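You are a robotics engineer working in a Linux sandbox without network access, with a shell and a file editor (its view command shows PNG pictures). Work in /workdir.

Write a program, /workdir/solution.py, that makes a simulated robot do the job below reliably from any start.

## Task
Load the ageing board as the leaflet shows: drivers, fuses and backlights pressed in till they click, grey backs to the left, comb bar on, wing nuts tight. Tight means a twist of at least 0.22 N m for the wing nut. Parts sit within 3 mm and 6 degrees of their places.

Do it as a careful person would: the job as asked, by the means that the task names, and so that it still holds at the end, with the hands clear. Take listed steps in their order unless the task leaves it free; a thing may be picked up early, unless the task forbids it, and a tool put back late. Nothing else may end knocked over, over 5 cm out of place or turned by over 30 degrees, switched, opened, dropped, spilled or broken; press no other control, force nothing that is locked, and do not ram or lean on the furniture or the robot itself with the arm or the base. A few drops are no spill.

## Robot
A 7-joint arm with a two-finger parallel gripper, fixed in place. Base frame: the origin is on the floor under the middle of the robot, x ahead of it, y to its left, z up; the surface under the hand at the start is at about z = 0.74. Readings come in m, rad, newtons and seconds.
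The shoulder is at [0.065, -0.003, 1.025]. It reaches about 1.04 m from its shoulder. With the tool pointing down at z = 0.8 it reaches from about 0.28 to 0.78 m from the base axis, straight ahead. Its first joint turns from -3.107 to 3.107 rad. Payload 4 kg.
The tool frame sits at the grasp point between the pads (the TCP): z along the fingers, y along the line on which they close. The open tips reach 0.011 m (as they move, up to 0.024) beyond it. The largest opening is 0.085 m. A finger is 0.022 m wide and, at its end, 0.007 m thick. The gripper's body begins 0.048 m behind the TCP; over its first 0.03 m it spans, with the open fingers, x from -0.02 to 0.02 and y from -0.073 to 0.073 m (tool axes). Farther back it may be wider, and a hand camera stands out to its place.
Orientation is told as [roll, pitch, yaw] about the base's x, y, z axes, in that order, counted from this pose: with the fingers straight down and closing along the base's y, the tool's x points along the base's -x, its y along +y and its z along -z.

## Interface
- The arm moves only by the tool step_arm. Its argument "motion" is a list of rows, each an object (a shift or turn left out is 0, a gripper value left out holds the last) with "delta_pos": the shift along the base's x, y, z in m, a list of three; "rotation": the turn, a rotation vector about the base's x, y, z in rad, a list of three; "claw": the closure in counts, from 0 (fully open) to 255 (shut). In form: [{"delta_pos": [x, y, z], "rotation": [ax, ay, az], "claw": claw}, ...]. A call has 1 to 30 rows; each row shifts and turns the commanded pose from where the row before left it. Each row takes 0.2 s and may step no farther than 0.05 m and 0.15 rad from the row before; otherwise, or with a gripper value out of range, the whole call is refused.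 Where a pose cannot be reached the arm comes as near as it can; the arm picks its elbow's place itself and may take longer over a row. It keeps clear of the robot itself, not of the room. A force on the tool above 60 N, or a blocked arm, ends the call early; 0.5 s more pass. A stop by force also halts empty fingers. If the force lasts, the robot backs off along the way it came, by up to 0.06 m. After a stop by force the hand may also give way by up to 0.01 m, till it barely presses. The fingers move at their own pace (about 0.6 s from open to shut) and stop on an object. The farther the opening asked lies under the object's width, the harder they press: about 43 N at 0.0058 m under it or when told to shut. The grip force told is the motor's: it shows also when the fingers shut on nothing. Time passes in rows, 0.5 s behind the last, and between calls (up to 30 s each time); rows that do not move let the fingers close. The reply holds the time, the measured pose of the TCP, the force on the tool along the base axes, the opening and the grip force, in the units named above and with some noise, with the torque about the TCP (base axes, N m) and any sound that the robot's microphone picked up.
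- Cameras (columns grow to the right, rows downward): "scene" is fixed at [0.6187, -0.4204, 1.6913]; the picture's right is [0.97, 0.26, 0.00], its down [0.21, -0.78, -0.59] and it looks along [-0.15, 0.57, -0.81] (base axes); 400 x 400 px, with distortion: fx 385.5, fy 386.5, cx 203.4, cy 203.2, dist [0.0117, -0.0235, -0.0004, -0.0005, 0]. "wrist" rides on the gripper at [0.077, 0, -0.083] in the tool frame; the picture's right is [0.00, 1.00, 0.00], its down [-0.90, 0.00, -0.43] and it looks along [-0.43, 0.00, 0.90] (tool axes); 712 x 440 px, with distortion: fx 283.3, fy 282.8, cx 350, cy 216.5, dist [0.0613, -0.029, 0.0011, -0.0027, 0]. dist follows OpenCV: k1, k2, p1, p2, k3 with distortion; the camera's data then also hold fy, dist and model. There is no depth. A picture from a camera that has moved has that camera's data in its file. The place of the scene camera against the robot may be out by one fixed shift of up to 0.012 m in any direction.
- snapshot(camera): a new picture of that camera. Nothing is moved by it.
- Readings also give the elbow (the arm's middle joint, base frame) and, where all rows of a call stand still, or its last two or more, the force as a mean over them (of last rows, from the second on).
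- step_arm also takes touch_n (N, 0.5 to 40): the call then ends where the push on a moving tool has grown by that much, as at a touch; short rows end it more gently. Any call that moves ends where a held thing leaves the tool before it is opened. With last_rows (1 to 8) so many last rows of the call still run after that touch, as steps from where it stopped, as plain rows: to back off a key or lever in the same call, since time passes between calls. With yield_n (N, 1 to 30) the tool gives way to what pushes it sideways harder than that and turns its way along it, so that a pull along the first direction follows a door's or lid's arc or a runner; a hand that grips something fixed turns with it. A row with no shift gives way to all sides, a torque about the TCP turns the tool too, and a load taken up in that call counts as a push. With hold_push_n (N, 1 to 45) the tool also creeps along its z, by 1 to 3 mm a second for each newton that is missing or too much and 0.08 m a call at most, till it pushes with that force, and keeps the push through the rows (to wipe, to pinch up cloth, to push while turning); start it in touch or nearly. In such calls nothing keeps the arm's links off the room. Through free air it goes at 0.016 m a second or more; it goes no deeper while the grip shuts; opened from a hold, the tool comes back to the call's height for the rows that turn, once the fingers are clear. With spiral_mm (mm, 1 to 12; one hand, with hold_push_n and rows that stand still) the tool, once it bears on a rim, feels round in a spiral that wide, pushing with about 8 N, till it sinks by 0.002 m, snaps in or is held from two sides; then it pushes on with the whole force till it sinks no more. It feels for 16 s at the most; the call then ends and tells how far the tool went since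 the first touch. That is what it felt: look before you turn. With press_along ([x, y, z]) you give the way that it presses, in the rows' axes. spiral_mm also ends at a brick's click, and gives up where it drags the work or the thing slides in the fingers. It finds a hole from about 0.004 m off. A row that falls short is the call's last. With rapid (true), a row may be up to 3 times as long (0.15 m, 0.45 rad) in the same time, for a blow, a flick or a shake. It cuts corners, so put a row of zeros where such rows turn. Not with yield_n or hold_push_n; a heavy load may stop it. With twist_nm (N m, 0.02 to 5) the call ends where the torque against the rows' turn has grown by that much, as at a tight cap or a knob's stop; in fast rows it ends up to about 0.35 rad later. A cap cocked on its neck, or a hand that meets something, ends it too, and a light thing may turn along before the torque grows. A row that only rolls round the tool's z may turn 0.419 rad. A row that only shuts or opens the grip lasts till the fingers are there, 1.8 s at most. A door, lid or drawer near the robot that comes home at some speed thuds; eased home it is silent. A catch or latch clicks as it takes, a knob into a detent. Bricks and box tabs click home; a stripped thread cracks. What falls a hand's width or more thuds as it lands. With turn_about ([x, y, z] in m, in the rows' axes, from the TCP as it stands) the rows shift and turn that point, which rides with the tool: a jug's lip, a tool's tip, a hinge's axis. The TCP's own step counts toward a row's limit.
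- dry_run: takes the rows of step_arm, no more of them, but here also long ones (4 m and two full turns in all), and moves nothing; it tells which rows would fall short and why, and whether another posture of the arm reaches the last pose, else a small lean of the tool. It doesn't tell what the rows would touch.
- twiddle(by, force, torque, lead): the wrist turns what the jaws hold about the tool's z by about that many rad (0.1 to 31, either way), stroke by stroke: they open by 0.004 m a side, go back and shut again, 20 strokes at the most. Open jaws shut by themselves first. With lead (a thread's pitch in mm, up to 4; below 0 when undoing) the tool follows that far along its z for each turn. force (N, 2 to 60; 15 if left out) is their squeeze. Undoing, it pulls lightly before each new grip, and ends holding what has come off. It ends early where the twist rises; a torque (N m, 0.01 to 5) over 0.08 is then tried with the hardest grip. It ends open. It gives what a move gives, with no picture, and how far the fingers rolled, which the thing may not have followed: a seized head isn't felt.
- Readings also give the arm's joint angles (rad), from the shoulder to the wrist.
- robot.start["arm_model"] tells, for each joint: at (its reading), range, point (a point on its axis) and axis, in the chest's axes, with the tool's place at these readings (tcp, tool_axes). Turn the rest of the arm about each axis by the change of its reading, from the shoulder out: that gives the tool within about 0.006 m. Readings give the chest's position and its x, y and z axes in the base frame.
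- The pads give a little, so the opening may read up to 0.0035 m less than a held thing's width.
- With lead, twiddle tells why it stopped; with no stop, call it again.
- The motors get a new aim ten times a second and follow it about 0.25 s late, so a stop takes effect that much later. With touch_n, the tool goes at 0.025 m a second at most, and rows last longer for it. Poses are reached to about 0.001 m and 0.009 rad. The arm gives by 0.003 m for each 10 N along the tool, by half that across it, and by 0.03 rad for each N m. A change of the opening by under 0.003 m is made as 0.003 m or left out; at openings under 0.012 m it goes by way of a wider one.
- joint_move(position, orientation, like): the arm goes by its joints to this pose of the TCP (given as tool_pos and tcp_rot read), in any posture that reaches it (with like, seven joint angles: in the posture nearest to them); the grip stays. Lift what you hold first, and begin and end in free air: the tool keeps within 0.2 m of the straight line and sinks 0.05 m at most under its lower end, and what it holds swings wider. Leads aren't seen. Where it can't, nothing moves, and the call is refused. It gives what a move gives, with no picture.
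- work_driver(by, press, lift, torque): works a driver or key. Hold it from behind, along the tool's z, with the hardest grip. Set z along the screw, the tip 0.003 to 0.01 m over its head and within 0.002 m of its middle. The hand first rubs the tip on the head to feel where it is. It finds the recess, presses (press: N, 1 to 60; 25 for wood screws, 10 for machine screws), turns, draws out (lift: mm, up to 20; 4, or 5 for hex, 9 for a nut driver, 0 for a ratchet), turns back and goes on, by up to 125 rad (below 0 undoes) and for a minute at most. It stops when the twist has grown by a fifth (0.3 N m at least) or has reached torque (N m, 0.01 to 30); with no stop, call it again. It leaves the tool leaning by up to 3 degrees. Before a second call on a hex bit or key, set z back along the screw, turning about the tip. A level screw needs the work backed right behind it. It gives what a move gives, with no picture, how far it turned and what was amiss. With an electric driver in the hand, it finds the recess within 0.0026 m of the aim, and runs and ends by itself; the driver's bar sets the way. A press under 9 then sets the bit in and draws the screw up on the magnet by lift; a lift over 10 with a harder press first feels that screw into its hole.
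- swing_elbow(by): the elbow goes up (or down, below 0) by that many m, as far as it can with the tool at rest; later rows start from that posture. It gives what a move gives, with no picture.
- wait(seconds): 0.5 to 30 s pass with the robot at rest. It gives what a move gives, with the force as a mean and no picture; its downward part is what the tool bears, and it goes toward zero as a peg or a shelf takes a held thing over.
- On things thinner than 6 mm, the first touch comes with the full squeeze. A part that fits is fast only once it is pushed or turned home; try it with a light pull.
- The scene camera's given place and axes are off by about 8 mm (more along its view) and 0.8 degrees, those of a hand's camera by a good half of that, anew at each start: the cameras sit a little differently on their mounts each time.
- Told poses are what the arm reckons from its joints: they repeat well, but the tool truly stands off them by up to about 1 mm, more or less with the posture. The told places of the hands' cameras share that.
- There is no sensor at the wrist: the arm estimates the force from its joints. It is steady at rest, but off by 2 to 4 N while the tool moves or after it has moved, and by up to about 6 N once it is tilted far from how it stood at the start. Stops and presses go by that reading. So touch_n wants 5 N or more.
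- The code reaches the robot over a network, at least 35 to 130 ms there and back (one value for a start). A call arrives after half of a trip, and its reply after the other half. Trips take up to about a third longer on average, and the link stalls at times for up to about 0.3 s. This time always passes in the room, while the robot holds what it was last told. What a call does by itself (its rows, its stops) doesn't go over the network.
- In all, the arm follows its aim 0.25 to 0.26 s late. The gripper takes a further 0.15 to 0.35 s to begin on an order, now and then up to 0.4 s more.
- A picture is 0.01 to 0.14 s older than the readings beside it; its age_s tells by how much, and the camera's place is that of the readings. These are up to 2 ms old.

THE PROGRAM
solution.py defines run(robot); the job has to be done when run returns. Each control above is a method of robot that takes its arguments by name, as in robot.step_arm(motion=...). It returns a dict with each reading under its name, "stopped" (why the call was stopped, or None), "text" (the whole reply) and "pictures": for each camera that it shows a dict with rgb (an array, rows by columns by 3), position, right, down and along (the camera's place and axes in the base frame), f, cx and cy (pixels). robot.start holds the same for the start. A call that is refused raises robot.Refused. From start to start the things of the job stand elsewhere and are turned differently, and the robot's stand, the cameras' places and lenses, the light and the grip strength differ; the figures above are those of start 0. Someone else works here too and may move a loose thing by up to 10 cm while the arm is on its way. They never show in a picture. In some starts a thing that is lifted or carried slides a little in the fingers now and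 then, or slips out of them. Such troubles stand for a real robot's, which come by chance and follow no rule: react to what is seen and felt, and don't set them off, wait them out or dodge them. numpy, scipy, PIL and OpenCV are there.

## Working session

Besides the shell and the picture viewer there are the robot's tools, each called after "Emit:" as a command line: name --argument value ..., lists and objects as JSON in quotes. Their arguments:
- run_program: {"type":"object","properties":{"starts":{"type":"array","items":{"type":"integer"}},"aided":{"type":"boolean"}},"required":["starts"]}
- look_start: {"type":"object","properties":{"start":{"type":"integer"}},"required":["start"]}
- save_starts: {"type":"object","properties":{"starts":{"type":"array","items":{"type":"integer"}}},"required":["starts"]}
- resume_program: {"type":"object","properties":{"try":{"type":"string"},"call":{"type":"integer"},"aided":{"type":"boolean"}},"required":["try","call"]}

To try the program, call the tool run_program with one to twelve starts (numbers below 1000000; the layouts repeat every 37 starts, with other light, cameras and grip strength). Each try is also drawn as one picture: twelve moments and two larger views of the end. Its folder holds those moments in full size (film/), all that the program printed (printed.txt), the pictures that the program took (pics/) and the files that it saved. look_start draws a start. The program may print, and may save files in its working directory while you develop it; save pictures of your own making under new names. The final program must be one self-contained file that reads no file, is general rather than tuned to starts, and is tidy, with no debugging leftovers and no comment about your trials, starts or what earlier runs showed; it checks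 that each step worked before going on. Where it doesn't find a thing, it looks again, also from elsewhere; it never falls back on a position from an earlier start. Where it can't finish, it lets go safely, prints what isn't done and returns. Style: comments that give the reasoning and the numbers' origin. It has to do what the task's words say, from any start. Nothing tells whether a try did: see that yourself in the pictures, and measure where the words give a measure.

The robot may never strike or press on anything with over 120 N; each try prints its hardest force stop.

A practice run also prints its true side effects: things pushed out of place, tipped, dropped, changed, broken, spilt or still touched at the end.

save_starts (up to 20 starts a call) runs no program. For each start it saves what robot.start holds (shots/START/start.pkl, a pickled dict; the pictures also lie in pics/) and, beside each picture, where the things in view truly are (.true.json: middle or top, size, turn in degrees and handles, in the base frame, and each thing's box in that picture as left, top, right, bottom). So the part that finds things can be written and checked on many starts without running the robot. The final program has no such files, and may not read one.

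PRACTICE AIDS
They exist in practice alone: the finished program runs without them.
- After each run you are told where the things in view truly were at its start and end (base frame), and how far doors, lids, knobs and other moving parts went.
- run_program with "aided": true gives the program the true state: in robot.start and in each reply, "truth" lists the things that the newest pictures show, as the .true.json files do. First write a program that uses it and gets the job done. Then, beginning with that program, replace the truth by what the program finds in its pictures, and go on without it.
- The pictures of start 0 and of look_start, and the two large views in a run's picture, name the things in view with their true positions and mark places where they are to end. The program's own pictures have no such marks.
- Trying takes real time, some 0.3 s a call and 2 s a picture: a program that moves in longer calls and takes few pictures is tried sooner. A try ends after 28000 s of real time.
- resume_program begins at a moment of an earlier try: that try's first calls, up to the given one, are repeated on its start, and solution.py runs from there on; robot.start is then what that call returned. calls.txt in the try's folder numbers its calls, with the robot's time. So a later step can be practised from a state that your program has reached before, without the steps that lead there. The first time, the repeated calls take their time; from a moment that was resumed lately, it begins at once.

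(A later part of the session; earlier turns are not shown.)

```bash
cd /workdir && cat src/50_bench.py; ls exp; cat exp/t46.py; cat exp/dev.py
```

```text
# ---------------------------------------------------------------- what is where

# Colours after balancing a picture so that the table top shows as TABLE_COLOUR.
TABLE_COLOUR, BROWN, PRINT_GREEN = np.array([[46, 100, 88], [128, 104, 82], [50, 118, 72]], float)
PAINTS = {"white": (1, 1, 1), "green": (0.48, 1, 0.48), "orange": (1, 0.6, 0.16),
          "purple": (0.62, 0.36, 1), "blue": (0.25, 0.45, 1)}


def colour_scores(rgb):
    """How near each colour is in hue to each of PAINTS, as cosines."""
    rgb = np.asarray(rgb) / (np.linalg.norm(rgb, axis=-1, keepdims=True) + 1e-6)
    return rgb @ np.array([unit(paint) for paint in PAINTS.values()]).T


def lamp_colour(rgb):
    return COLOURS[colour_scores(rgb)[:3].argmax()]


def colours_at(views, points, screens):
    """For each view the colours of the points; NaN where it does not show them."""
    colours = []
    for view in views:
        px = view.pixels(points)
        shown = view.sees(px) & ~blocked(view.pose.p, points, (view.hand + screens).planes())
        colours.append(np.where(shown[:, None], view.sample(px[None], view.rgb)[0], np.nan))
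    return np.array(colours)


def colour_at(views, points, screens=Boxes.around()):
    """The median colour of some points over the views that show them; black if none does."""
    colours = colours_at(views, points, screens)
    seen = colours[~np.isnan(colours[..., 0])]
    return np.median(seen, axis=0) if len(seen) else np.zeros(3)


def centred_bar(views, pose, screens):
    """The bar's long edges fit as well at any place along it, and either way up. So its pose is turned
    top side up, and slid to where it covers the most that is blue and the least that is not."""
    pose, xs = pose @ BAR.flips[int(pose.z[2] < 0)], np.arange(-400, 401)
    colours = colours_at(views, pose(mm(*[(x, y, 7) for y in (-7, 7) for x in xs])), screens).reshape(-1, len(xs), 3)
    blue, shown = colour_scores(colours).argmax(-1) == list(PAINTS).index("blue"), ~np.isnan(colours[..., 0])
    cover = np.convolve((2 * blue - shown).sum(0), np.abs(xs) * MM < BAR.radius, "same")
    return pose.shifted(pose.x * xs[np.argmax(cover - 0.1 * np.abs(xs))] * MM)


def disc(diameter):
    return cv2.getStructuringElement(cv2.MORPH_ELLIPSE, (int(diameter) | 1,) * 2)


def grid(frame, half_x, half_y, cell):
    """A table of points on the frame's level plane."""
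    x, y = np.meshgrid(np.arange(-half_x, half_x, cell), np.arange(-half_y, half_y, cell))
    return frame(np.dstack([x, y, 0 * x]))


def coverage(views, points, test):
    """For each point the share of the views showing it in which its colour passes the test."""
    passed, shown = np.zeros((2, *points.shape[:2]), np.float32)
    for view in views:
        clear = view.filled.copy()
        view.paint(clear, view.hand.corners(), 0)
        px = view.pixels(points)
        clear = view.sample(px, clear, cv2.INTER_NEAREST)
        passed += clear * test(*view.sample(px, view.rgb).transpose(2, 0, 1))
        shown += clear
    return passed / np.maximum(shown, 1)


def find_patch(cover, points, inside, outside, yaws):
    """Slides and turns a stencil over the map, for the most cover inside and the least outside.

    inside and outside are lists of solids seen from above. Returns the stencil's pose and the
    mean cover inside less that outside.
    """
    step, best = points[0, 1] - points[0, 0], (-1.0, None)
    cell, size = np.linalg.norm(step), np.abs(np.vstack(outside)).max() * 1.42
    x, y = np.meshgrid(*[np.arange(-int(size / cell), int(size / cell) + 1) * cell] * 2)
    spots = np.column_stack([x.ravel(), y.ravel(), 0 * x.ravel()])
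    for yaw in yaws:
        inner, outer = (Boxes.around(*solids).grown(UP).at(flat_pose((0, 0, 0), yaw - bearing(step))).holds(spots)
                        for solids in (inside, outside))
        outer &= ~inner
        stencil = (inner / inner.sum() - outer / outer.sum()).reshape(x.shape).astype(np.float32)
        _, score, _, (col, row) = cv2.minMaxLoc(cv2.filter2D(cover, -1, stencil, borderType=cv2.BORDER_CONSTANT))
        if score > best[0]:
            best = score, flat_pose(points[row, col], yaw)
    return best[1], best[0]


def with_rim(solid):
    """A solid's corners pushed 20 mm outwards."""
    return solid + np.sign(solid) * 20 * MM


def groups(points, radius):
    """Splits points into groups that are no wider than twice the radius, the fullest first."""
    while len(points):
        near = span(points[:, None] - points) < radius
        taken = span(points - points[near[near.sum(1).argmax()]].mean(0)) < radius + 2 * MM
        yield points[taken]
        points = points[~taken]


class Bench:
    """The places of the fixtures and the parts, and the specks: small cells in which something
    lies that has not been recognised yet."""

    CELL = 2 * MM
    STRANGE = 26        # grey levels; a bare top's grain and mottling stay under this

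    def __init__(self):
        self.table = 0.74       # the task's figure, until the board has been measured
        self.board = self.plate = self.rack = self.leaflet = None
        self.parts, self.zone_colours = [], ()
        self.specks, self.speck_colours = np.zeros((0, 3)), np.zeros(0, int)
        self.rim = None         # the hull of the table top

    # Finding the fixtures.

    def find_board(self, views):
        """The print is greener than the table and has less blue in it."""
        points = grid(flat_pose([*views[0].pose.p[:2], self.table + BOARD_HEIGHT * MM]), 0.8, 0.8, 5 * MM)
        cover = coverage(views, points, lambda r, g, b: (g > 1.2 * r) & (b < 0.76 * g))
        guess, score = find_patch(cover, points, [PRINT], [with_rim(PRINT)], np.arange(0, 180, 3) * DEG)
        if score < 0.35:
            return False
        fits = [fit_pose(views, BOARD.model, guess @ side, (10, 10, 4), (0.3, 0.3, 3), (8, 6, 4, 3, 2))
                for side in EITHER_WAY]
        self.board, share = max(fits, key=lambda f: f[1])
        return share > 0.4

    def find_rim(self, views):
        """The table top is the largest teal patch."""
        points = grid(flat_pose([*self.board.p[:2], self.table], bearing(self.board.x)), 0.8, 0.5, 4 * MM)
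        teal = coverage(views, points, lambda r, g, b: (g > 1.3 * r) & (b > 0.7 * g) & (g > 30)) > 0.7
        _, patches = cv2.connectedComponents(cv2.morphologyEx(teal.astype(np.uint8), cv2.MORPH_OPEN, disc(5)))
        self.rim = ConvexHull(points[patches == np.bincount(patches[patches > 0]).argmax(), :2])
        return points

    def find_surroundings(self, views):
        """The table's edge, the two brown plates and the leaflet, which stand about square to the board."""
        points = self.find_rim(views)
        inland = self.inland(points) > 0.01
        yaws = bearing(self.board.x) + np.arange(-24, 25, 3) * DEG
        brown = inland * coverage(views, points, lambda r, g, b: (r > 1.08 * g) & (g > 1.05 * b))
        purple = coverage(views, points + 15 * MM * UP, lambda r, g, b: (b > 1.5 * g) & (r > 1.2 * g))
        plates = []
        for _ in range(2):
            pose, score = find_patch(brown, points, [PLATE_TOP], [with_rim(PLATE_TOP)], yaws)
            if score < 0.3:
                return False
            near = span(points - pose.p) < 0.16
            brown[near] = 0
            plates.append((purple[near].sum(), pose))
        (_, self.rack), (_, self.plate) = sorted(plates, key=lambda p: p[0])       # the fuses are on the plate
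        pale = inland * coverage(views, points, lambda r, g, b: (r > 0.8 * g) & (b > 0.8 * g))
        self.leaflet, score = find_patch(pale, points, [box((-211, 211), (0, 60), (0, 1))],
                                         [box((-241, 241), (-30, 30), (0, 1))], yaws)
        return score > 0.3 and self.fit_surroundings(views, (16, 12, 8, 5, 3))

    def fit_surroundings(self, views, reaches):
        shares = []
        for name, model, z in (("plate", PLATE.model, PLATE_HEIGHT), ("rack", RACK.model, PLATE_HEIGHT),
                               ("leaflet", LEAFLET, 0)):
            guess = getattr(self, name)
            pose, share = fit_pose(views, model, guess.raised(self.table + z * MM - guess.p[2]),
                                   (15, 15, 0.5), (0.05, 0.05, 4), reaches, spacing=6)
            setattr(self, name, pose)
            shares.append(share)
        return min(shares) > 0.1

    def calibrate(self, views, height_error):
        """Fits the board's pose together with the true seat of the camera on the hand, which is
        some 5 mm and half a degree from the told one. Returns that correction."""
        def place(x, k):
            # Moving the camera comes to the same as moving the board the other way.
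            return views[k].pose @ (views[k].told @ Pose().nudged(x[:6])).inv() @ self.board.nudged(x[6:])

        sigma = [*mm(6, 6, 6), 0.01, 0.01, 0.01, *mm(10, 10, height_error), 0.002, 0.002, 0.03]
        x, share = fit(views, BOARD.model, place, sigma, (12, 10, 8, 6, 4, 3, 2, 2), spacing=6)
        if share < 0.5:
            raise Trouble("the board does not look the same from all sides")
        self.board, mount = self.board.nudged(x[6:]), Pose().nudged(x[:6])
        self.table = self.board.p[2] - BOARD_HEIGHT * MM
        for view in views:
            view.pose = view.told @ mount
        return mount

    def take_stock(self, views):
        """Reads the zones' colours, and lists the parts. Those in holders are placed by their holders."""
        stripes = [colour_scores(colour_at(views, self.board(mm(*[(x + d, -9.1, 0) for d in (-20, 0, 20)]))))
                   for x in ZONES]
        order = max(itertools.permutations(range(3)), key=lambda o: sum(s[k] for s, k in zip(stripes, o)))
        self.zone_colours = [COLOURS[k] for k in order]
        self.parts = [Part(FUSE, "purple", self.plate @ pose) for pose in FUSE_SEATS]
        self.parts += [Part(TUBE, "white", self.plate @ pose) for pose in TUBE_SEATS]
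        cards = [Part(CARD, None, self.rack @ pose) for pose in CARD_SEATS]
        screens = Boxes.join(CARD.boxes.at(card.pose) for card in cards)
        for card in cards:
            # The front is more colourful than the grey back, or, if it is white, half as bright again.
            faces = [colour_at(views, card.pose(mm(*[(x, y, 70) for x in (-8, 0, 8)])), screens) for y in (-2, 2)]
            front = np.argmax([face.max() + np.ptp(face) for face in faces])
            card.colour, card.pose = lamp_colour(faces[front]), card.pose @ EITHER_WAY[front]
        self.parts += cards + [Part(BAR, "blue")] + [Part(DRIVER, colour) for colour in COLOURS[::-1]]
        self.parts += [Part(NUT, "white") for _ in STUDS]

    # The room that things take up.

    def inland(self, points):
        """How far inside the table's edge each point lies."""
        return -(points[..., :2] @ self.rim.equations[:, :2].T + self.rim.equations[:, 2]).max(-1)

    def tops(self):
        """The boxes that parts can lie on."""
        return Boxes.join([PLATE.base.at(self.plate), RACK.base.at(self.rack), BOARD.base.at(self.board)])

    def height_under(self, points):
        """The height of the table, plate or board under each point."""
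        heights, tops = np.full(len(points), self.table), self.tops()
        for k, pose in enumerate((self.plate, self.rack, self.board)):
            heights[tops[[k]].grown(UP).holds(points)] = pose.p[2]
        return heights

    def under(self, point):
        return np.append(point[:2], self.height_under(point[None]))

    def laid_flat(self, kind, pose):
        """The pose with the part flat on the top under it, if it is within 6 degrees and 4 mm of that."""
        face = np.rint(pose.R[2] * 0.503)       # the part's axis that is within 6 degrees of upright
        if face.any() and (face[2] < 1 or not kind.clicks):
            flat = kind.resting(turn(turn_onto(pose.R @ face, UP)) @ pose.R, self.under(pose(kind.middle)))
            if np.linalg.norm(flat(kind.middle) - pose(kind.middle)) < 4 * MM:
                return flat
        return None

    def placed(self, *but):
        """The boxes of the parts whose places are known, but for some."""
        return Boxes.join(p.kind.boxes.at(p.pose) for p in self.parts if p.pose and p not in but)

    def known(self, *but):
        """The boxes of everything recognised that stands on the tops, but for some parts."""
        return Boxes.join([BOARD.fittings.at(self.board), PLATE.fittings.at(self.plate), RACK.fittings.at(self.rack),
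                           LEAFLET_BOXES.at(self.leaflet), self.placed(*but)])

    def layer(self, height):
        """A box over the whole table, so many mm high."""
        return Boxes.around(box((-2000, 2000), (-2000, 2000), (-50, height))).at(flat_pose(UP * self.table))

    def obstacles(self, *but, margin=1.5 * MM):
        """What the hand must keep out of. A speck counts as 16 mm high, like a lying nut."""
        if self.leaflet is None:
            return self.layer(280)      # until the leaflet is found, it may be anywhere
        low = self.specks[self.specks[:, 2] < self.table + 0.01]        # those on the board are mostly glare
        specks = Boxes(low + 8 * MM * UP, np.tile(np.eye(3), (len(low), 1, 1)), np.tile(mm(1, 1, 8), (len(low), 1)))
        return (self.layer(0) + self.tops()).grown(0.3 * MM) + (self.known(*but) + specks).grown(margin)

    # Finding loose things.

    def strangeness(self, view, px, covers):
        """For a table of pixels: how far the view's colour there is from that of the bare top in any
        light (NaN where `covers` are in the way), that colour, and whether the top is the board's print."""
        top = np.zeros_like(view.filled)
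        view.paint(top, [np.insert(self.rim.points[self.rim.vertices], 2, self.table, axis=1)], 1)
        view.paint(top, self.tops().corners()[:2], 2, rim=4)
        view.paint(top, self.tops().corners()[2:], 0)
        view.paint(top, [self.board(PRINT)], 3)
        view.paint(top, (covers + view.hand).corners(), 0)
        top = view.sample(px, top * view.filled, cv2.INTER_NEAREST)
        rgb = view.sample(px, view.rgb)
        off = [np.linalg.norm(rgb - np.clip(rgb @ bare / (bare @ bare), 0, 1.35)[..., None] * bare, axis=2)
               for bare in (TABLE_COLOUR, BROWN, PRINT_GREEN)]       # shadows darken without limit
        # An edge of a brown plate shows a mixture of the two colours.
        return np.choose(top, [np.nan, *off, np.abs(rgb @ unit(np.cross(TABLE_COLOUR, BROWN)))]), rgb, top == 3

    def evidence(self, view, part):
        """A picture of the evidence for the part: 1 where its colour shows and no known thing accounts for
        that, -1 where a bare top shows, and in between where the part could be behind something."""
        image, px = np.full(view.shape, -1, np.float32), np.dstack(np.indices(view.shape)[::-1])
        view.paint(image, self.known().corners(), -0.3, rim=-0.3)
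        for colour in sorted(part.colours, key="white".__ne__):
            covers = [p.kind.boxes.at(p.pose) for p in self.parts if p.pose and colour in p.colours]
            covers += [Boxes.around(s).at(self.board) for s, c in zip(STRIPES, self.zone_colours) if c == colour]
            covers += [BOARD.fittings[len(SOCKETS):].at(self.board)] * (colour == "white")
            off, rgb, _ = self.strangeness(view, px, Boxes.join(covers + [LEAFLET_BOXES.at(self.leaflet)]))
            image[np.isnan(off) & (image < 0)] = 0
            # Glare turns a colour towards white, so each colour but white is given a lead.
            scores = colour_scores(rgb) + 0.03 * (np.array(list(PAINTS)) == colour) * (colour != "white")
            image[(off > self.STRANGE) & (scores.argmax(-1) == list(PAINTS).index(colour))] = 1
        return cv2.GaussianBlur(image, (0, 0), 1)

    def support(self, views, images, part, pose):
        """The mean evidence on the part's body in this pose, over what the views would show of it.
        It is -1 for a pose that is sunk into a top or into another part, or hangs in the air."""
        kind, known, corners = part.kind, self.known(part).near(pose.p, 0.2), pose(part.kind.corners)
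        clearance, boxes = (corners[:, 2] - self.table).min(), kind.boxes.at(pose)
        if (clearance < -3.5 * MM or self.tops().grown(-3.5 * MM).holds(corners).any()
                or boxes.grown(-4 * MM).meets(self.placed(part).grown(-4 * MM))
                or clearance > 3 * MM and not boxes.grown(3 * MM).meets(known + self.tops())):
            return -1.0
        points, total, count = pose(kind.skin), 0.0, 1.0
        for view, image in zip(views, images):
            px = view.pixels(points)
            weights = kind.showing(kind.normals @ pose.R.T, unit(view.pose.p - pose.p)) * view.sees(px)
            weights *= ~blocked(view.pose.p, points, (view.hand + known).planes())
            total, count = total + weights @ view.sample(px[None], image)[0], count + weights.sum()
        return total / count

    def glimpses(self, views, images, part, point):
        """Groups of spots in the room round the point that show the part's colour in all the views."""
        spots = (grid(flat_pose([*point[:2], self.table]), 0.12, 0.12, 3 * MM).reshape(-1, 1, 3)
                 + np.arange(0, 0.12, 3 * MM)[:, None] * UP)
        odds = np.mean([view.sample(view.pixels(spots), image) for view, image in zip(views, images)], axis=0)
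        odds *= (odds > 0.5) & (self.inland(spots) > 0) & (spots[..., 2] >= self.height_under(spots[:, 0])[:, None])
        if np.count_nonzero(odds) < 4:
            return []
        spots = np.random.default_rng(0).choice(spots.reshape(-1, 3), 1000, p=(odds ** 6).ravel() / (odds ** 6).sum())
        return [group for group in groups(spots, part.kind.radius + 3 * MM) if len(group) > 10]

    @staticmethod
    def tumbled(views, images, kind, spots):
        """Poses at any tilt, best first, in which the part's body covers the most evidence in all views.
        Each starts with some point of it on one of the spots, and climbs from there by random steps."""
        def covered(p, R):
            points, normals = p[:, None] + (kind.skin - kind.middle) @ R.swapaxes(1, 2), kind.normals @ R.swapaxes(1, 2)
            return sum((kind.showing(normals, unit(view.pose.p - spots[0]))
                        * view.sample(view.pixels(points), image)).sum(1) for view, image in zip(views, images))

        chance = np.random.default_rng(0)
        R = Rotation.from_quat(chance.normal(size=(160, 4))).as_matrix()
        p = chance.choice(spots, len(R)) - np.einsum("nij,nj->ni", R, chance.choice(kind.skin, len(R)) - kind.middle)
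        score = covered(p, R)
        for scale in np.geomspace(1, 0.05, 200):
            step = scale * chance.normal(size=(len(p), 6)) * chance.random((len(p), 1))
            q, S = p + 0.4 * kind.radius * step[:, :3], Rotation.from_rotvec(step[:, 3:]).as_matrix() @ R
            new = covered(q, S)
            gain = new > score
            p[gain], R[gain], score[gain] = q[gain], S[gain], new[gain]
        return [pose_with(R[k], kind.middle, p[k]) for k in np.argsort(-score)]

    def map_specks(self, views, frame, half_x, half_y):
        """Renews the specks in a rectangle. Glare wanders from view to view and things do not,
        so a cell holds something only if it looks strange in over two thirds of the views of it."""
        points = grid(frame, half_x, half_y, self.CELL)
        points[..., 2] = self.height_under(points.reshape(-1, 3)).reshape(points.shape[:2])
        covers = self.known() + Boxes.around(*STRIPES).at(self.board)
        off, rgb, on_print = map(np.array, zip(*(self.strangeness(view, view.pixels(points + 7 * MM * UP), covers)
                                                 for view in views)))
        off[on_print != (points[..., 2] > self.table + 15 * MM)] = np.nan
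        count = (~np.isnan(off)).sum(0)
        seen = (count >= 2) & (self.inland(points) > 0)
        pick = np.argsort(off, axis=0)[(count // 3,) + tuple(np.indices(count.shape))]       # NaN sorts last
        off = np.where(seen, np.take_along_axis(off, pick[None], 0)[0], 0).astype(np.float32)
        # What glare is left is wider than any part.
        strange = cv2.morphologyEx(off, cv2.MORPH_TOPHAT, disc(48 * MM / self.CELL)) > self.STRANGE
        rows, cols = (2 * k for k in np.nonzero(strange[::2, ::2]))
        cells = np.rint((frame.inv()(self.specks)[:, :2] + [half_x, half_y]) / self.CELL).astype(int)
        within = ((cells >= 0) & (cells < seen.shape[::-1])).all(1)
        self.keep_specks(~(within & seen[cells[:, 1] * within, cells[:, 0] * within]))
        self.specks = np.vstack([self.specks, points[rows, cols]])
        self.speck_colours = np.append(self.speck_colours, colour_scores(rgb[pick[rows, cols], rows, cols]).argmax(1))

    def keep_specks(self, which):
        self.specks, self.speck_colours = self.specks[which], self.speck_colours[which]

    def enter(self, part, pose):
        """Notes where a part is. The specks on it and in a 7 mm fringe of blur are explained by it."""
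        part.pose, part.measured = pose, True
        self.keep_specks(~part.kind.boxes.at(pose).grown(7 * MM).holds(self.specks + 7 * MM * UP))

    def heaps(self, part):
        """Groups of specks that have the part's colour and are no wider than it, the fullest first."""
        specks = self.specks[np.isin(self.speck_colours, [list(PAINTS).index(c) for c in part.colours])]
        return [heap for heap in groups(specks, part.kind.radius + 3 * MM) if len(heap) >= 3]

    def empty_holders(self, part):
        """The poses in which the part could stand in a holder."""
        poses = {FUSE: [self.plate @ pose for pose in FUSE_SEATS],
                 CARD: [self.rack @ pose @ side for pose in CARD_SEATS for side in EITHER_WAY]}
        others = self.placed(part).grown(2 * MM)
        return [pose for pose in poses.get(part.kind, ())
                if not any(part.kind.boxes.at(pose.raised(height)).meets(others) for height in (0, 0.012, 0.024))]

    def free_spots(self, part, goal, ample=0.06):
        """Seven places on the bare table with `ample` room round them, near the part's way to the goal and where
        the arm moves most freely, 0.58 m from its base."""
        points = grid(flat_pose(UP * self.table), 0.8, 0.8, 0.02).reshape(-1, 3)
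        points = points[(np.abs(span(points) - 0.58) < 0.2) & (self.inland(points) > part.kind.radius + 0.05)]
        room = np.minimum((self.known(part) + self.tops()).distance(points),
                          span(points[:, None] - self.specks).min(1, initial=1)) - part.kind.radius
        worth = (np.minimum(room, ample) - 0.15 * np.abs(span(points) - 0.58)
                 - 0.04 * (span(points - part.middle) + span(points - goal)))
        spots = []
        for k in np.argsort(-worth):
            if room[k] > 0.012 and len(spots) < 7 and all(span(points[k] - spot) > 0.09 for spot in spots):
                spots.append(points[k])
        return spots
_j.py
_res.py
ba.py
cases.py
check.py
clicks.py
cmp.py
dbg.py
dev.py
dims.py
dims2.py
drop.py
e2.py
e3.py
e4.py
e5.py
e6.py
e_peck.py
e_prof.py
ins.py
juggle.py
leaf.py
lib0.py
mc.py
mc2.py
np.py
nutfit.py
nutstat.py
picks.py
rect.py
res.py
resume.py
shares.py
slips.py
sub.py
t1.py
t10.py
t11.py
t12.py
t13.py
t14.py
t15.py
t16.py
t17.py
t18.py
t19.py
t2.py
t20.py
t21.py
t22.py
t23.py
t24.py
t25.py
t26.py
t27.py
t28.py
t3.py
t30.py
t31.py
t32.py
t33.py
t34.py
t35.py
t36.py
t37.py
t38.py
t39.py
t4.py
t40.py
t41.py
t42.py
t43.py
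t44.py
t45.py
t46.py
t47.py
t48.py
t49.py
t5.py
t50.py
t51.py
t6.py
t7.py
t8.py
t9.py
tq.py
tq2.py
x1.py
x2.py
x3.py
x4.py
x5.py
# t46.py run ... : all NOPLAN cases of the runs, top views
import os
quiet=1
exec(open('/workdir/exp/t36.py').read())
ims=[]
for r in sys.argv[1:]:
  for c in noplans(r.replace('s','_start')):
    j,p,slot=scene(*c); b=j.bench; HOME[0]=b.board@slot.pose; P=Planner(j.mover,p,HOME[0])
    G=list(grasps_of(p.kind,p.pose,b.under(p.middle)[2],p.kind.grips+p.kind.spare_grips,SHIFTS))
    t=time.time(); d=P.topple() or P.shove(); t=time.time()-t
    print(c[:3],pp(p.pose),'r=%.3f'%span(p.middle),len(G),collections.Counter(why(P,g,p.pose) for g in G).most_common(6),show(P.plan(0),p),d and ((d[1]*1e3).round(),round(stance(d[0])[1]/DEG)),'%.0fs'%t)
    im=topview(j,p,0.2,900,d and p.kind.boxes.at(p.pose.shifted(d[1]))+hand_boxes(MM)[[0,4,9]].at(d[0])); cv2.putText(im,'%s:%d'%c[:2],(5,20),0,0.5,(0,0,255),1); ims.append(im)
montage(ims,4)
import pickle,glob,sys,time
for f in sorted(glob.glob('/workdir/src/*.py')): exec(compile(open(f).read(),f,'exec'))
np.set_printoptions(suppress=True,linewidth=170,precision=3)
@functools.lru_cache(None)
def loadlog(run): return pickle.load(open(f'/workdir/runs/{run}/log.pkl','rb'))
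def rpose(r): return Pose(r['tool_pos'],Rotation.from_euler('xyz',r['tcp_rot']).as_matrix()@TOOL_DOWN)
def mkview(l,gain=1,mount=Pose()): return View(l[1],hand_boxes(l[2]['width'])[IN_VIEW].at(rpose(l[2])),gain,mount)
def draw(view,model,pose,s=2,crop=None,col=(0,0,255),im=None,screens=Boxes.around(),mid=None):
    if im is None: im=cv2.resize(np.clip(view.rgb[:,:,::-1],0,255).astype('u1'),None,fx=s,fy=s,interpolation=cv2.INTER_CUBIC)
    pts,*_=model.outline(view,pose,screens,1.0)
    for p in view.pixels(pose(pts)):
        q=np.rint((p+0.5)*s-0.5).astype(int)
        if 0<=q[0]<im.shape[1] and 0<=q[1]<im.shape[0]: im[q[1],q[0]]=col
    if crop:
        c=(view.pixels(pose(model.start.mean(0) if mid is None else mid))*s).astype(int); im=cv2.copyMakeBorder(im,crop,crop,crop,crop,0)
        c=np.clip(c,0,[im.shape[1]-2*crop,im.shape[0]-2*crop]); im=im[c[1]:c[1]+2*crop,c[0]:c[0]+2*crop]
    return im
def montage(ims,cols,out='/workdir/v/a.png'):
    ims=[cv2.cvtColor(i,cv2.COLOR_GRAY2BGR) if i.ndim==2 else i for i in ims]
    h=max(i.shape[0] for i in ims); w=max(i.shape[1] for i in ims)
    ims=[cv2.copyMakeBorder(i,0,h-i.shape[0],0,w-i.shape[1],0) for i in ims]
    cols=min(cols,len(ims))
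    while len(ims)%cols: ims.append(np.zeros_like(ims[0]))
    cv2.imwrite(out,np.vstack([np.hstack(ims[i:i+cols]) for i in range(0,len(ims),cols)]))
def pp(P): return '%s %s'%(np.round(P.p*1e3,1),np.round(Rotation.from_matrix(P.R).as_euler('ZYX',degrees=True),1))
import warnings; warnings.filterwarnings('ignore',message='Gimbal')
import json
from PIL import Image
KINDS={k.name:k for k in (DRIVER,FUSE,CARD,TUBE,BAR,NUT)}
def _ps(o): return None if o is None else Pose(o[1],o[2])
def entry(run,n):
    return [e for e in loadlog(run) if e['n']<=n][-1]
@functools.lru_cache(None)
def _pics(run): return [(f[:-5],json.load(open(f))) for f in sorted(glob.glob(f'/workdir/runs/{run}/pics/*_wrist.json'),key=lambda f:int(f.split('/')[-1].split('_')[0]))[1:]]
def picture(run,n):
    L=loadlog(run); k=[e['n'] for e in L].index(n); P=_pics(run)
    f,d=P[k] if len(P)==len(L) else min(P,key=lambda p:np.linalg.norm(p[1]['position']-_ps(L[k]['tool'])(CAMERA)))
    assert np.linalg.norm(d['position']-_ps(L[k]['tool'])(CAMERA))<0.003
    return dict(d,rgb=np.array(Image.open(f+'.png').convert('RGB')))
def view_of(run,e,mount=None):
    if isinstance(e,int): e=entry(run,e)
    v=View(picture(run,e['n']),hand_boxes(e['width'])[IN_VIEW].at(_ps(e['tool'])),e['gain'],mount or _ps(e['mount'])); v.n=e['n']; v.truth=e['truth']; return v
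class FakeRobot:
    class Refused(Exception): pass
    def __init__(s,k=0): s.start=pickle.load(open(f'/workdir/shots/{k}/start.pkl','rb'))
def _rim(r):
    if r is None or hasattr(r,'equations'): return r
    if r.shape[1]==2: return ConvexHull(r)
    P=np.array([np.linalg.solve([a[:2],c[:2]],[-a[2],-c[2]]) for a,c in itertools.combinations(r,2) if abs(np.linalg.det([a[:2],c[:2]]))>1e-9])
    return ConvexHull(P[(P@r[:,:2].T+r[:,2]).max(1)<1e-7])
def state(run,n):
    e=entry(run,n); j=Job(FakeRobot()); b=j.bench
    b.board,b.plate,b.rack,b.leaflet=map(_ps,e['fix']); b.table=e['table']; b.rim=_rim(e['rim']); b.zone_colours=e['zones']
    b.specks,b.speck_colours=e['specks'][0].astype(float),e['specks'][1].astype(int)
    for name,col,pose,fit_ in e['parts']:
        p=Part(KINDS[name],col,_ps(pose)); p.fitted=fit_; b.parts.append(p)
    t=_ps(e['tool']); j.arm.aim=t; j.arm.reply=dict(j.arm.reply,tool_pos=t.p,tcp_rot=Rotation.from_matrix(t.R@TOOL_DOWN).as_euler('xyz'),width=e['width'])
    j.eyes.mount=_ps(e['mount'])
    if e['held']: j.held=_ps(e['held'][1])
    return j
def bgr(v,s=1): return cv2.resize(np.clip(v.rgb[:,:,::-1],0,255).astype('u1'),None,fx=s,fy=s,interpolation=cv2.INTER_AREA if s<1 else cv2.INTER_CUBIC)
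exec(open('/workdir/exp/cases.py').read())
```

```bash
cd /workdir && cat exp/t36.py exp/cases.py; cat src/40_things.py; cat exp/mc2.py
```

```text
# t36.py run:n ... : why there is no plan (first NOPLAN at or after picture n)
__name__='x'
import os
exec(open('/workdir/exp/np.py').read()); exec(open('/workdir/exp/t26.py').read().split("exec(open('/workdir/exp/dev.py').read())")[1].split("if __name__")[0])
def case(a):
    run,n=a.split(':'); run=run.replace('s','_start'); n=int(n); k=None
    for l in open(f'/workdir/runs/{run}/log.txt'):
        m=re.match(r'    #(\d+) picture',l)
        if m: k=int(m[1])
        if l.startswith('== '): slot=l[3:].strip()
        if l.startswith('  ENTER') and k>=n: break
    ns=[e['n'] for e in loadlog(run) if e['n']>=k]
    return scene(run,k,slot,parse_pose(l))
if 'quiet' not in globals():
  ims=[]
  for a in sys.argv[1:]:
    j,p,slot=case(a); b=j.bench; HOME[0]=b.board@slot.pose; P=Planner(j.mover,p,HOME[0])
    G=list(grasps_of(p.kind,p.pose,b.under(p.middle)[2],p.kind.grips+p.kind.spare_grips,SHIFTS))
    t=time.time(); d=P.topple() or P.shove(); t=time.time()-t
    print(a,p.kind.name,pp(p.pose),'spots',len(P.spots),'holders',len(b.empty_holders(p)),len(G),collections.Counter(why(P,g,p.pose) for g in G).most_common(5),show(P.plan(0),p),d and ((d[1]*1e3).round(),round(stance(d[0])[1]/DEG)),'%.0fs'%t)
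    im=topview(j,p,float(os.environ.get("W",0.15)),float(os.environ.get("S",1100)),d and p.kind.boxes.at(p.pose.shifted(d[1]))+hand_boxes(MM)[[0,4,9]].at(d[0])); cv2.putText(im,a,(5,20),0,0.5,(0,0,255),1); ims.append(im)
  montage(ims,4)
import re
def cases(runs,what):
    out=[]
    for run in runs:
        col=None
        for l in open(f'/workdir/runs/{run}/log.txt'):
            if l.startswith('=='): col='purple' if 'fuse' in l else 'blue' if 'comb' in l else next((c for c in COLOURS if c in l),'white'); kind=next(k for k in KINDS.values() if k.name in l); done=False
            if l.startswith('  seat') and 'True' in l: done=True
            m=re.match(r'  %s #(\d+)'%what,l)
            if m and not done: out.append((run,int(m[1]),kind,col))
    return out
def tdiff(v,kind,pose):
    W={'driver':'driver','fuse':'fuse','backlight':'backlight','spacer tube':'tube','comb bar':'comb','wing nut':'nut'}
    ts=[t for t in (v.truth or []) if W[kind.name] in t['name']]
    if not ts: return None,None
    t=min(ts,key=lambda t:np.linalg.norm(np.array(t['centre'])-pose(kind.middle)))
    d=(np.array(t['centre'])-pose(kind.middle))*1e3
    return (d,t) if np.linalg.norm(d)<25 else (None,None)
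def crop(v,p,r=45,s=4):
    c=(v.pixels(np.asarray(p))).astype(int); im=cv2.copyMakeBorder(bgr(v),r,r,r,r,0); c=np.clip(c,0,[711,439])
    return cv2.resize(im[c[1]:c[1]+2*r,c[0]:c[0]+2*r],None,fx=s,fy=s,interpolation=cv2.INTER_CUBIC)
def runs_of(*nums): return sorted(d.split('/')[-1] for n in nums for d in glob.glob('/workdir/runs/%03d_start*'%n))


# ---------------------------------------------------------------- the things of the job
# All sizes are in mm, measured in the hand camera's pictures by fitting these same models.
# A fixture's frame lies in the middle of its top, with x to the right and y away from the robot.

COLOURS = ("white", "green", "orange")      # the leaflet's order
ZONES = (-78, 0, 78)
CARD_SOCKETS = [x + dx for x in ZONES for dx in (-26, 0, 26)]
STUDS = (-140, 140)
BOARD_HEIGHT, PLATE_HEIGHT = 21.5, 4        # of the tops over the table
SOCKET_HEIGHT, STUD_HEIGHT = 10, 106
PITCH = 1.25 * MM                           # of the studs' M8 thread


class Fixture:
    """A thing that stays put: its model, the box it stands on, and the boxes of what stands on that."""

    def __init__(self, marks, base, fittings):
        self.model, self.base, self.fittings = Model(marks), Boxes.around(base), Boxes.around(*fittings)


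SOCKETS = ([centred(x - 17, -37, 11.3, 3.15, (0, SOCKET_HEIGHT)) for x in ZONES]
           + [centred(x + 19, -37, 10.5, 2.85, (0, SOCKET_HEIGHT)) for x in ZONES]
           + [centred(x, 23, 4.1, 13.3, (0, SOCKET_HEIGHT)) for x in CARD_SOCKETS])
STRIPES = [centred(x, -9.1, 37, 3.1, (-0.02, 0)) for x in ZONES]
PRINT = centred(0, 0, 150, 60, (-0.02, 0))
BOARD = Fixture([(s, DARK) for s in SOCKETS] + [(PRINT, GREENER)]
                + [(centred(x, -5, 37.25, 50.9, (-0.02, 0)), LINE) for x in ZONES],
                centred(0, 0, 159, 65, (-BOARD_HEIGHT, 0)),
                SOCKETS + [rod(x, 18, (0, STUD_HEIGHT), 4) for x in STUDS]
                + [centred(x, 0, 10, 40, (-BOARD_HEIGHT, -15)) for x in (-166, 166)])      # its feet

PLATE_TOP, RACK_TOP = centred(0, 0, 87.85, 107.3, (-PLATE_HEIGHT, 0)), centred(0, 0, 97.8, 111.8, (-PLATE_HEIGHT, 0))
FUSE_SEATS = [flat_pose(mm(x, -31.6, 3)) for x in (-55, 0, 55)]
TUBE_SEATS = [flat_pose(mm(x, 74.4, 0)) for x in (-40, 40)]
CARD_SEATS = [flat_pose(mm(x, y, 0), 90 * DEG) for x in (65, 0, -65) for y in (-75, 0, 75)]
PLATE = Fixture([(PLATE_TOP, REDDER)], PLATE_TOP,
                [centred(x, y, 11.8, 3.7, (0, 10)) for x in (-55, 0, 55) for y in (18, -30.6)]
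                + [rod(x, -77.5, (0, 5), 3.5) for x in (-40, 40)]                           # pegs
                + [rod(x, y, (0, 2), 4) for x in (-80, 80) for y in (-99, 99)])             # screws
RACK = Fixture([(RACK_TOP, REDDER)], RACK_TOP,
               [seat(centred(0, 0, 22.7, 5.2, (0, 24.5))) for seat in CARD_SEATS]
               + [rod(x, y, (0, 2), 4) for x in (-90, 90) for y in (-104, 104)])

# The leaflet is an A3 panel that leans back by 30 degrees on a flat foot. Its frame lies on the
# table under the middle of its lower edge.
PANEL = Boxes.around(box((-211, 211), (0, 300), (-6, 0))).at(Pose(mm(0, 0, 5), turn(EX * 60 * DEG)))
LEAFLET = Model([(PANEL.corners()[0], PALER)])
LEAFLET_BOXES = PANEL + Boxes.around(box((-211, 211), (0, 200), (0, 6)))


def skin(solids, count):
    """Points spread evenly over the surfaces of convex solids, and the normals there."""
    hulls = [ConvexHull(solid) for solid in solids]
    faces = np.vstack([hull.points[hull.simplices] for hull in hulls])
    areas = np.cumsum(np.linalg.norm(np.cross(faces[:, 1] - faces[:, 0], faces[:, 2] - faces[:, 0]), axis=1))
    k = np.searchsorted(areas, (np.arange(count) + 0.5) / count * areas[-1])
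    shares = np.random.default_rng(0).dirichlet((1, 1, 1), count)
    return np.einsum("nk,nki->ni", shares, faces[k]), np.vstack([hull.equations[:, :3] for hull in hulls])[k]


class Kind:
    """A kind of part. Its frame has the origin under its foot, z up as it is fitted, x its long way.

    body, blade: convex solids. The body has the part's colour; the blade, if any, goes into a socket.
    grips: (axis to close along, width, point to hold, how far the pads may reach past that point).
    spare_grips: more of them, good only for moving the part about.
    rests: the turns from upright (rotation vectors in degrees) in which it can lie on a flat top.
    twins: the number of turns about z that leave it the same.
    slant: how far from its z the hand may point when it is fitted, in degrees.
    play: how far it can lean in its holder, in degrees.
    shiny: whether it is of bare metal, which mirrors its surroundings.
    """

    def __init__(self, name, body, blade, grips, rests, twins, slant, play=0, shiny=False, spare_grips=()):
        self.name, self.slant, self.play, self.shiny, solids = name, slant * DEG, play, shiny, body + blade
        self.clicks, (self.skin, self.normals), self.shell = bool(blade), skin(body, 240), skin(solids, 6000)[0]
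        self.model, self.boxes = Model([(s, ANY) for s in solids]), Boxes.around(*solids)
        self.corners = np.vstack(solids)
        self.middle = (self.corners.min(0) + self.corners.max(0)) / 2
        self.radius = np.linalg.norm(self.corners - self.middle, axis=1).max()
        self.grips, self.spare_grips = ([(axis, width * MM, mm(*point), bite * MM) for axis, width, point, bite in some]
                                        for some in (grips, spare_grips))
        self.rests = [turn(np.multiply(r, DEG)) for r in rests]
        self.lies = self.rests + [np.eye(3)] * ((0, 0, 0) not in rests)       # a holder keeps it upright
        # The half turns that leave the body as it is, though not the blade.
        self.flips = [Pose().turned(axis * np.pi, np.vstack(body).mean(0)) for axis in (0 * UP, EX, EY, UP)]
        self.twins = [flat_pose((0, 0, 0), a) for a in np.arange(twins) * 2 * np.pi / twins]

    def showing(self, normals, to_eye):
        """How much the points of its skin count in a view. Where metal mirrors the table, they hardly do."""
        facing = np.maximum(normals @ to_eye, 0)
        return facing * np.where(self.shiny & (2 * facing * normals[..., 2] < to_eye[2] + 0.1), 0.15, 1)

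    def resting(self, R, point):
        """The pose with axes R that has its middle over `point` and its lowest corner level with it."""
        return pose_with(R, self.middle, point - UP * ((self.corners - self.middle) @ R[2]).min())

    def lying(self, point, yaw):
        """The part at rest over the point, in each way that it can lie and at each turn from `yaw` on."""
        step = 90 if self.radius > 0.03 else 20       # a long part's direction is plain to see
        return [self.resting(turn(UP * (yaw + more * DEG)) @ R, point) for R in self.lies
                for more in range(0, 360 // len(self.twins) if abs(R[2, 2]) > 0.99 else 360, step)]


WING = [(8.1, 2.4), (12.15, 3.3), (18.8, 13.1), (17.6, 20.2), (12.3, 20.2), (6.9, 11.65)]
DRIVER = Kind("driver", [centred(0, 0, 11.8, 6.75, (8.1, 29.8))], [centred(0, 0, 8, 0.6, (0, 8.1))],
              [(EX, 24, (0, 0, 20), 9), (EY, 14, (0, 0, 20), 9), (UP, 30, (0, 0, 15), 6)],
              [(90, 0, 0), (0, 90, 0), (180, 0, 0)], twins=2, slant=60, spare_grips=[(UP, 21.7, (0, 0, 19), 3)])
FUSE = Kind("fuse", [centred(0, 0, 9.5, 2.5, (7, 20))], [centred(0, 0, 7.3, 0.4, (0, 7))],
            [(EY, 5, (0, 0, 15.5), 5.5), (EX, 19, (0, 0, 14.5), 4)],
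            [(90, 0, 0), (0, 90, 0), (180, 0, 0)], twins=2, slant=60, play=8)
# A backlight's grey back is on its +y side; its tab is 5 mm off the middle, so it has no twin.
CARD = Kind("backlight", [centred(0, 0, 19, 1.5, (8, 85))], [centred(5, 0, 10, 0.6, (0, 8))],
            [(EY, 3, (5, 0, 76), 7), (EX, 38, (0, 0, 76), 8)],
            [(90, 0, 0), (-90, 0, 0), (0, 90, 0), (0, -90, 0)], twins=1, slant=75, play=2,
            spare_grips=[(EX, 38, (0, 0, z), 7) for z in (46, 17)]
            + [(EY, 3, (x, 0, z), 5) for x in (-13, 13) for z in (76, 46, 17)])
EITHER_WAY = [Pose(), flat_pose((0, 0, 0), np.pi)]
TUBE = Kind("spacer tube", [rod(0, 0, (0, 82), 9)], [], [(EX, 18, (0, 0, 72), 8)],
            [(0, 0, 0), (90, 0, 0)], twins=12, slant=75, shiny=True,
            spare_grips=[(EX, 18, (0, 0, z), 7) for z in (41, 10)])
BAR = Kind("comb bar", [centred(0, 0, 153, 12, (0, 14))], [], [(EY, 24, (0, 0, 10.5), 3.5)],
           [(0, 0, 0)], twins=2, slant=25)
NUT = Kind("wing nut", [rod(0, 0, (0, 10.4), 8)] + [mm(*[(s * x, y, z) for x, z in WING for y in (-2, 2)])
                                                     for s in (-1, 1)], [],
           [(EX, 37.6, (0, 0, 13.5), 8)],
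           [(0, 0, 0), (90, 0, 0), (121.4, 0, 0), (180, 0, 0)], twins=2, slant=3, shiny=True,
           spare_grips=[(EY, 16, (0, 0, 5), 4)])


class Part:
    """One part. Its pose is None while its place is not known, and while it is in the hand."""

    def __init__(self, kind, colour, pose=None):
        self.kind, self.colour, self.pose = kind, colour, pose
        self.likely = None          # the pose to look for it in first
        self.fitted = False
        self.given_up = 0           # how often
        self.pushed_at = []         # where it lay each time it was pushed
        self.measured = False       # in depth, by several pictures; else its holder gave the pose

    def doubt(self, likely):
        """The part has to be looked for before it is handled again."""
        self.pose, self.likely = None, likely

    def pushes_near(self, point):
        return sum(np.exp(-span(point - other) / 0.012) for other in self.pushed_at)

    @property
    def colours(self):
        return {self.colour, "white"} if self.kind is CARD else {self.colour}      # grey counts as white

    @property
    def seated(self):
        """Whether it stands in a holder or a socket; nothing else keeps a part upright on its blade."""
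        return self.kind.clicks and self.pose.tilt < 15 * DEG

    @property
    def middle(self):
        return self.pose(self.kind.middle)


class Slot:
    """A place on the board: the pose of the part that is home there, and the height (mm) of the
    socket or stud at which the part's foot first meets it."""

    def __init__(self, name, kind, colour, place, mouth, yaw=0.0):
        self.name, self.kind, self.colour = name, kind, colour
        self.pose, self.depth = flat_pose(mm(*place), yaw), (mouth - place[2]) * MM


def leaflet_steps(zone_colours):
    """The slots in the leaflet's order. In each zone the driver is on the left and the fuse on the
    right; a backlight turned by 90 degrees has its grey back to the left."""
    zones = [(colour, ZONES[zone_colours.index(colour)]) for colour in COLOURS]
    ends = list(zip(("left", "right"), STUDS))
    return ([Slot(f"{c} driver", DRIVER, c, (x - 17, -38, 2), SOCKET_HEIGHT) for c, x in zones]
            + [Slot(f"fuse of the {c} zone", FUSE, "purple", (x + 19, -38, 3), SOCKET_HEIGHT) for c, x in zones]
            + [Slot(f"{c} backlight {k + 1}", CARD, c, (x + 26 * (k - 1), 18, 2), SOCKET_HEIGHT, 90 * DEG)
               for c, x in zones for k in range(3)]
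            + [Slot(f"{end} spacer tube", TUBE, "white", (x, 18, 0), STUD_HEIGHT) for end, x in ends]
            + [Slot("comb bar", BAR, "blue", (0, 18, 82), STUD_HEIGHT)]
            + [Slot(f"{end} wing nut", NUT, "white", (x, 18, 96), STUD_HEIGHT) for end, x in ends])
exec(open('/workdir/exp/mc.py').read())
def simulate(j,p,slot,seed,ims=None):
    rng=np.random.default_rng(seed); b=j.bench; out=[]; HOME[0]=b.board@slot.pose
    for _ in range(8):
        t=time.time(); P=Planner(j.mover,p,HOME[0])
        if P.plan(0): return out+['PLAN']
        if tube:=P.blocker():
            for spot in b.free_spots(tube,tube.middle,0.1):
                if step:=Planner(j.mover,tube,flat_pose(spot)).plan(0):
                    tube.pose=flat_pose(spot); out.append('TUBE%s%s(%.0fs)'%('' if np.allclose(step[1].p,spot) else '?',(b.board.inv()(spot)[:2]*1e3).round(),time.time()-t)); break
            else: out.append('tubestuck')
            if step: continue
        d=P.shove()
        if ims is not None: ims.append(topview(j,p,0.25,600,d and p.kind.boxes.at(p.pose.shifted(d[1]))+hand_boxes(MM)[[0,4,9]].at(d[0])))
        if not d: return out+['STUCK']
        out.append('push%s/%.0f(%.0fs)'%((d[1][:2]*1e3).round(),np.arccos(-d[0].z[2])/DEG,time.time()-t)); p.pushed_at.append(p.middle)
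        solid=(b.known(p)+b.tops()); w=unit(d[1]); L=np.linalg.norm(d[1])*rng.uniform(0.6,1); da=rng.uniform(-30,30)*DEG
        for k in range(int(L/MM)):
            q=p.pose.shifted(w*MM).turned(UP*da*MM/L,p.middle)
            if p.kind.boxes.at(q).grown(-0.5*MM).meets(solid): break
            p.pose=q
        p.pose=p.kind.resting(p.pose.R,b.under(p.middle))
    return out+['LOOP']
if sys.argv[0].endswith('mc2.py'):
  ims=[]
  for seed in map(int,sys.argv[1:]):
    j,p,slot=sample(seed); print(seed,'r=%.3f'%span(p.middle),*simulate(j,p,slot,seed,ims),flush=True)
  if ims: montage(ims[:20],5)
```

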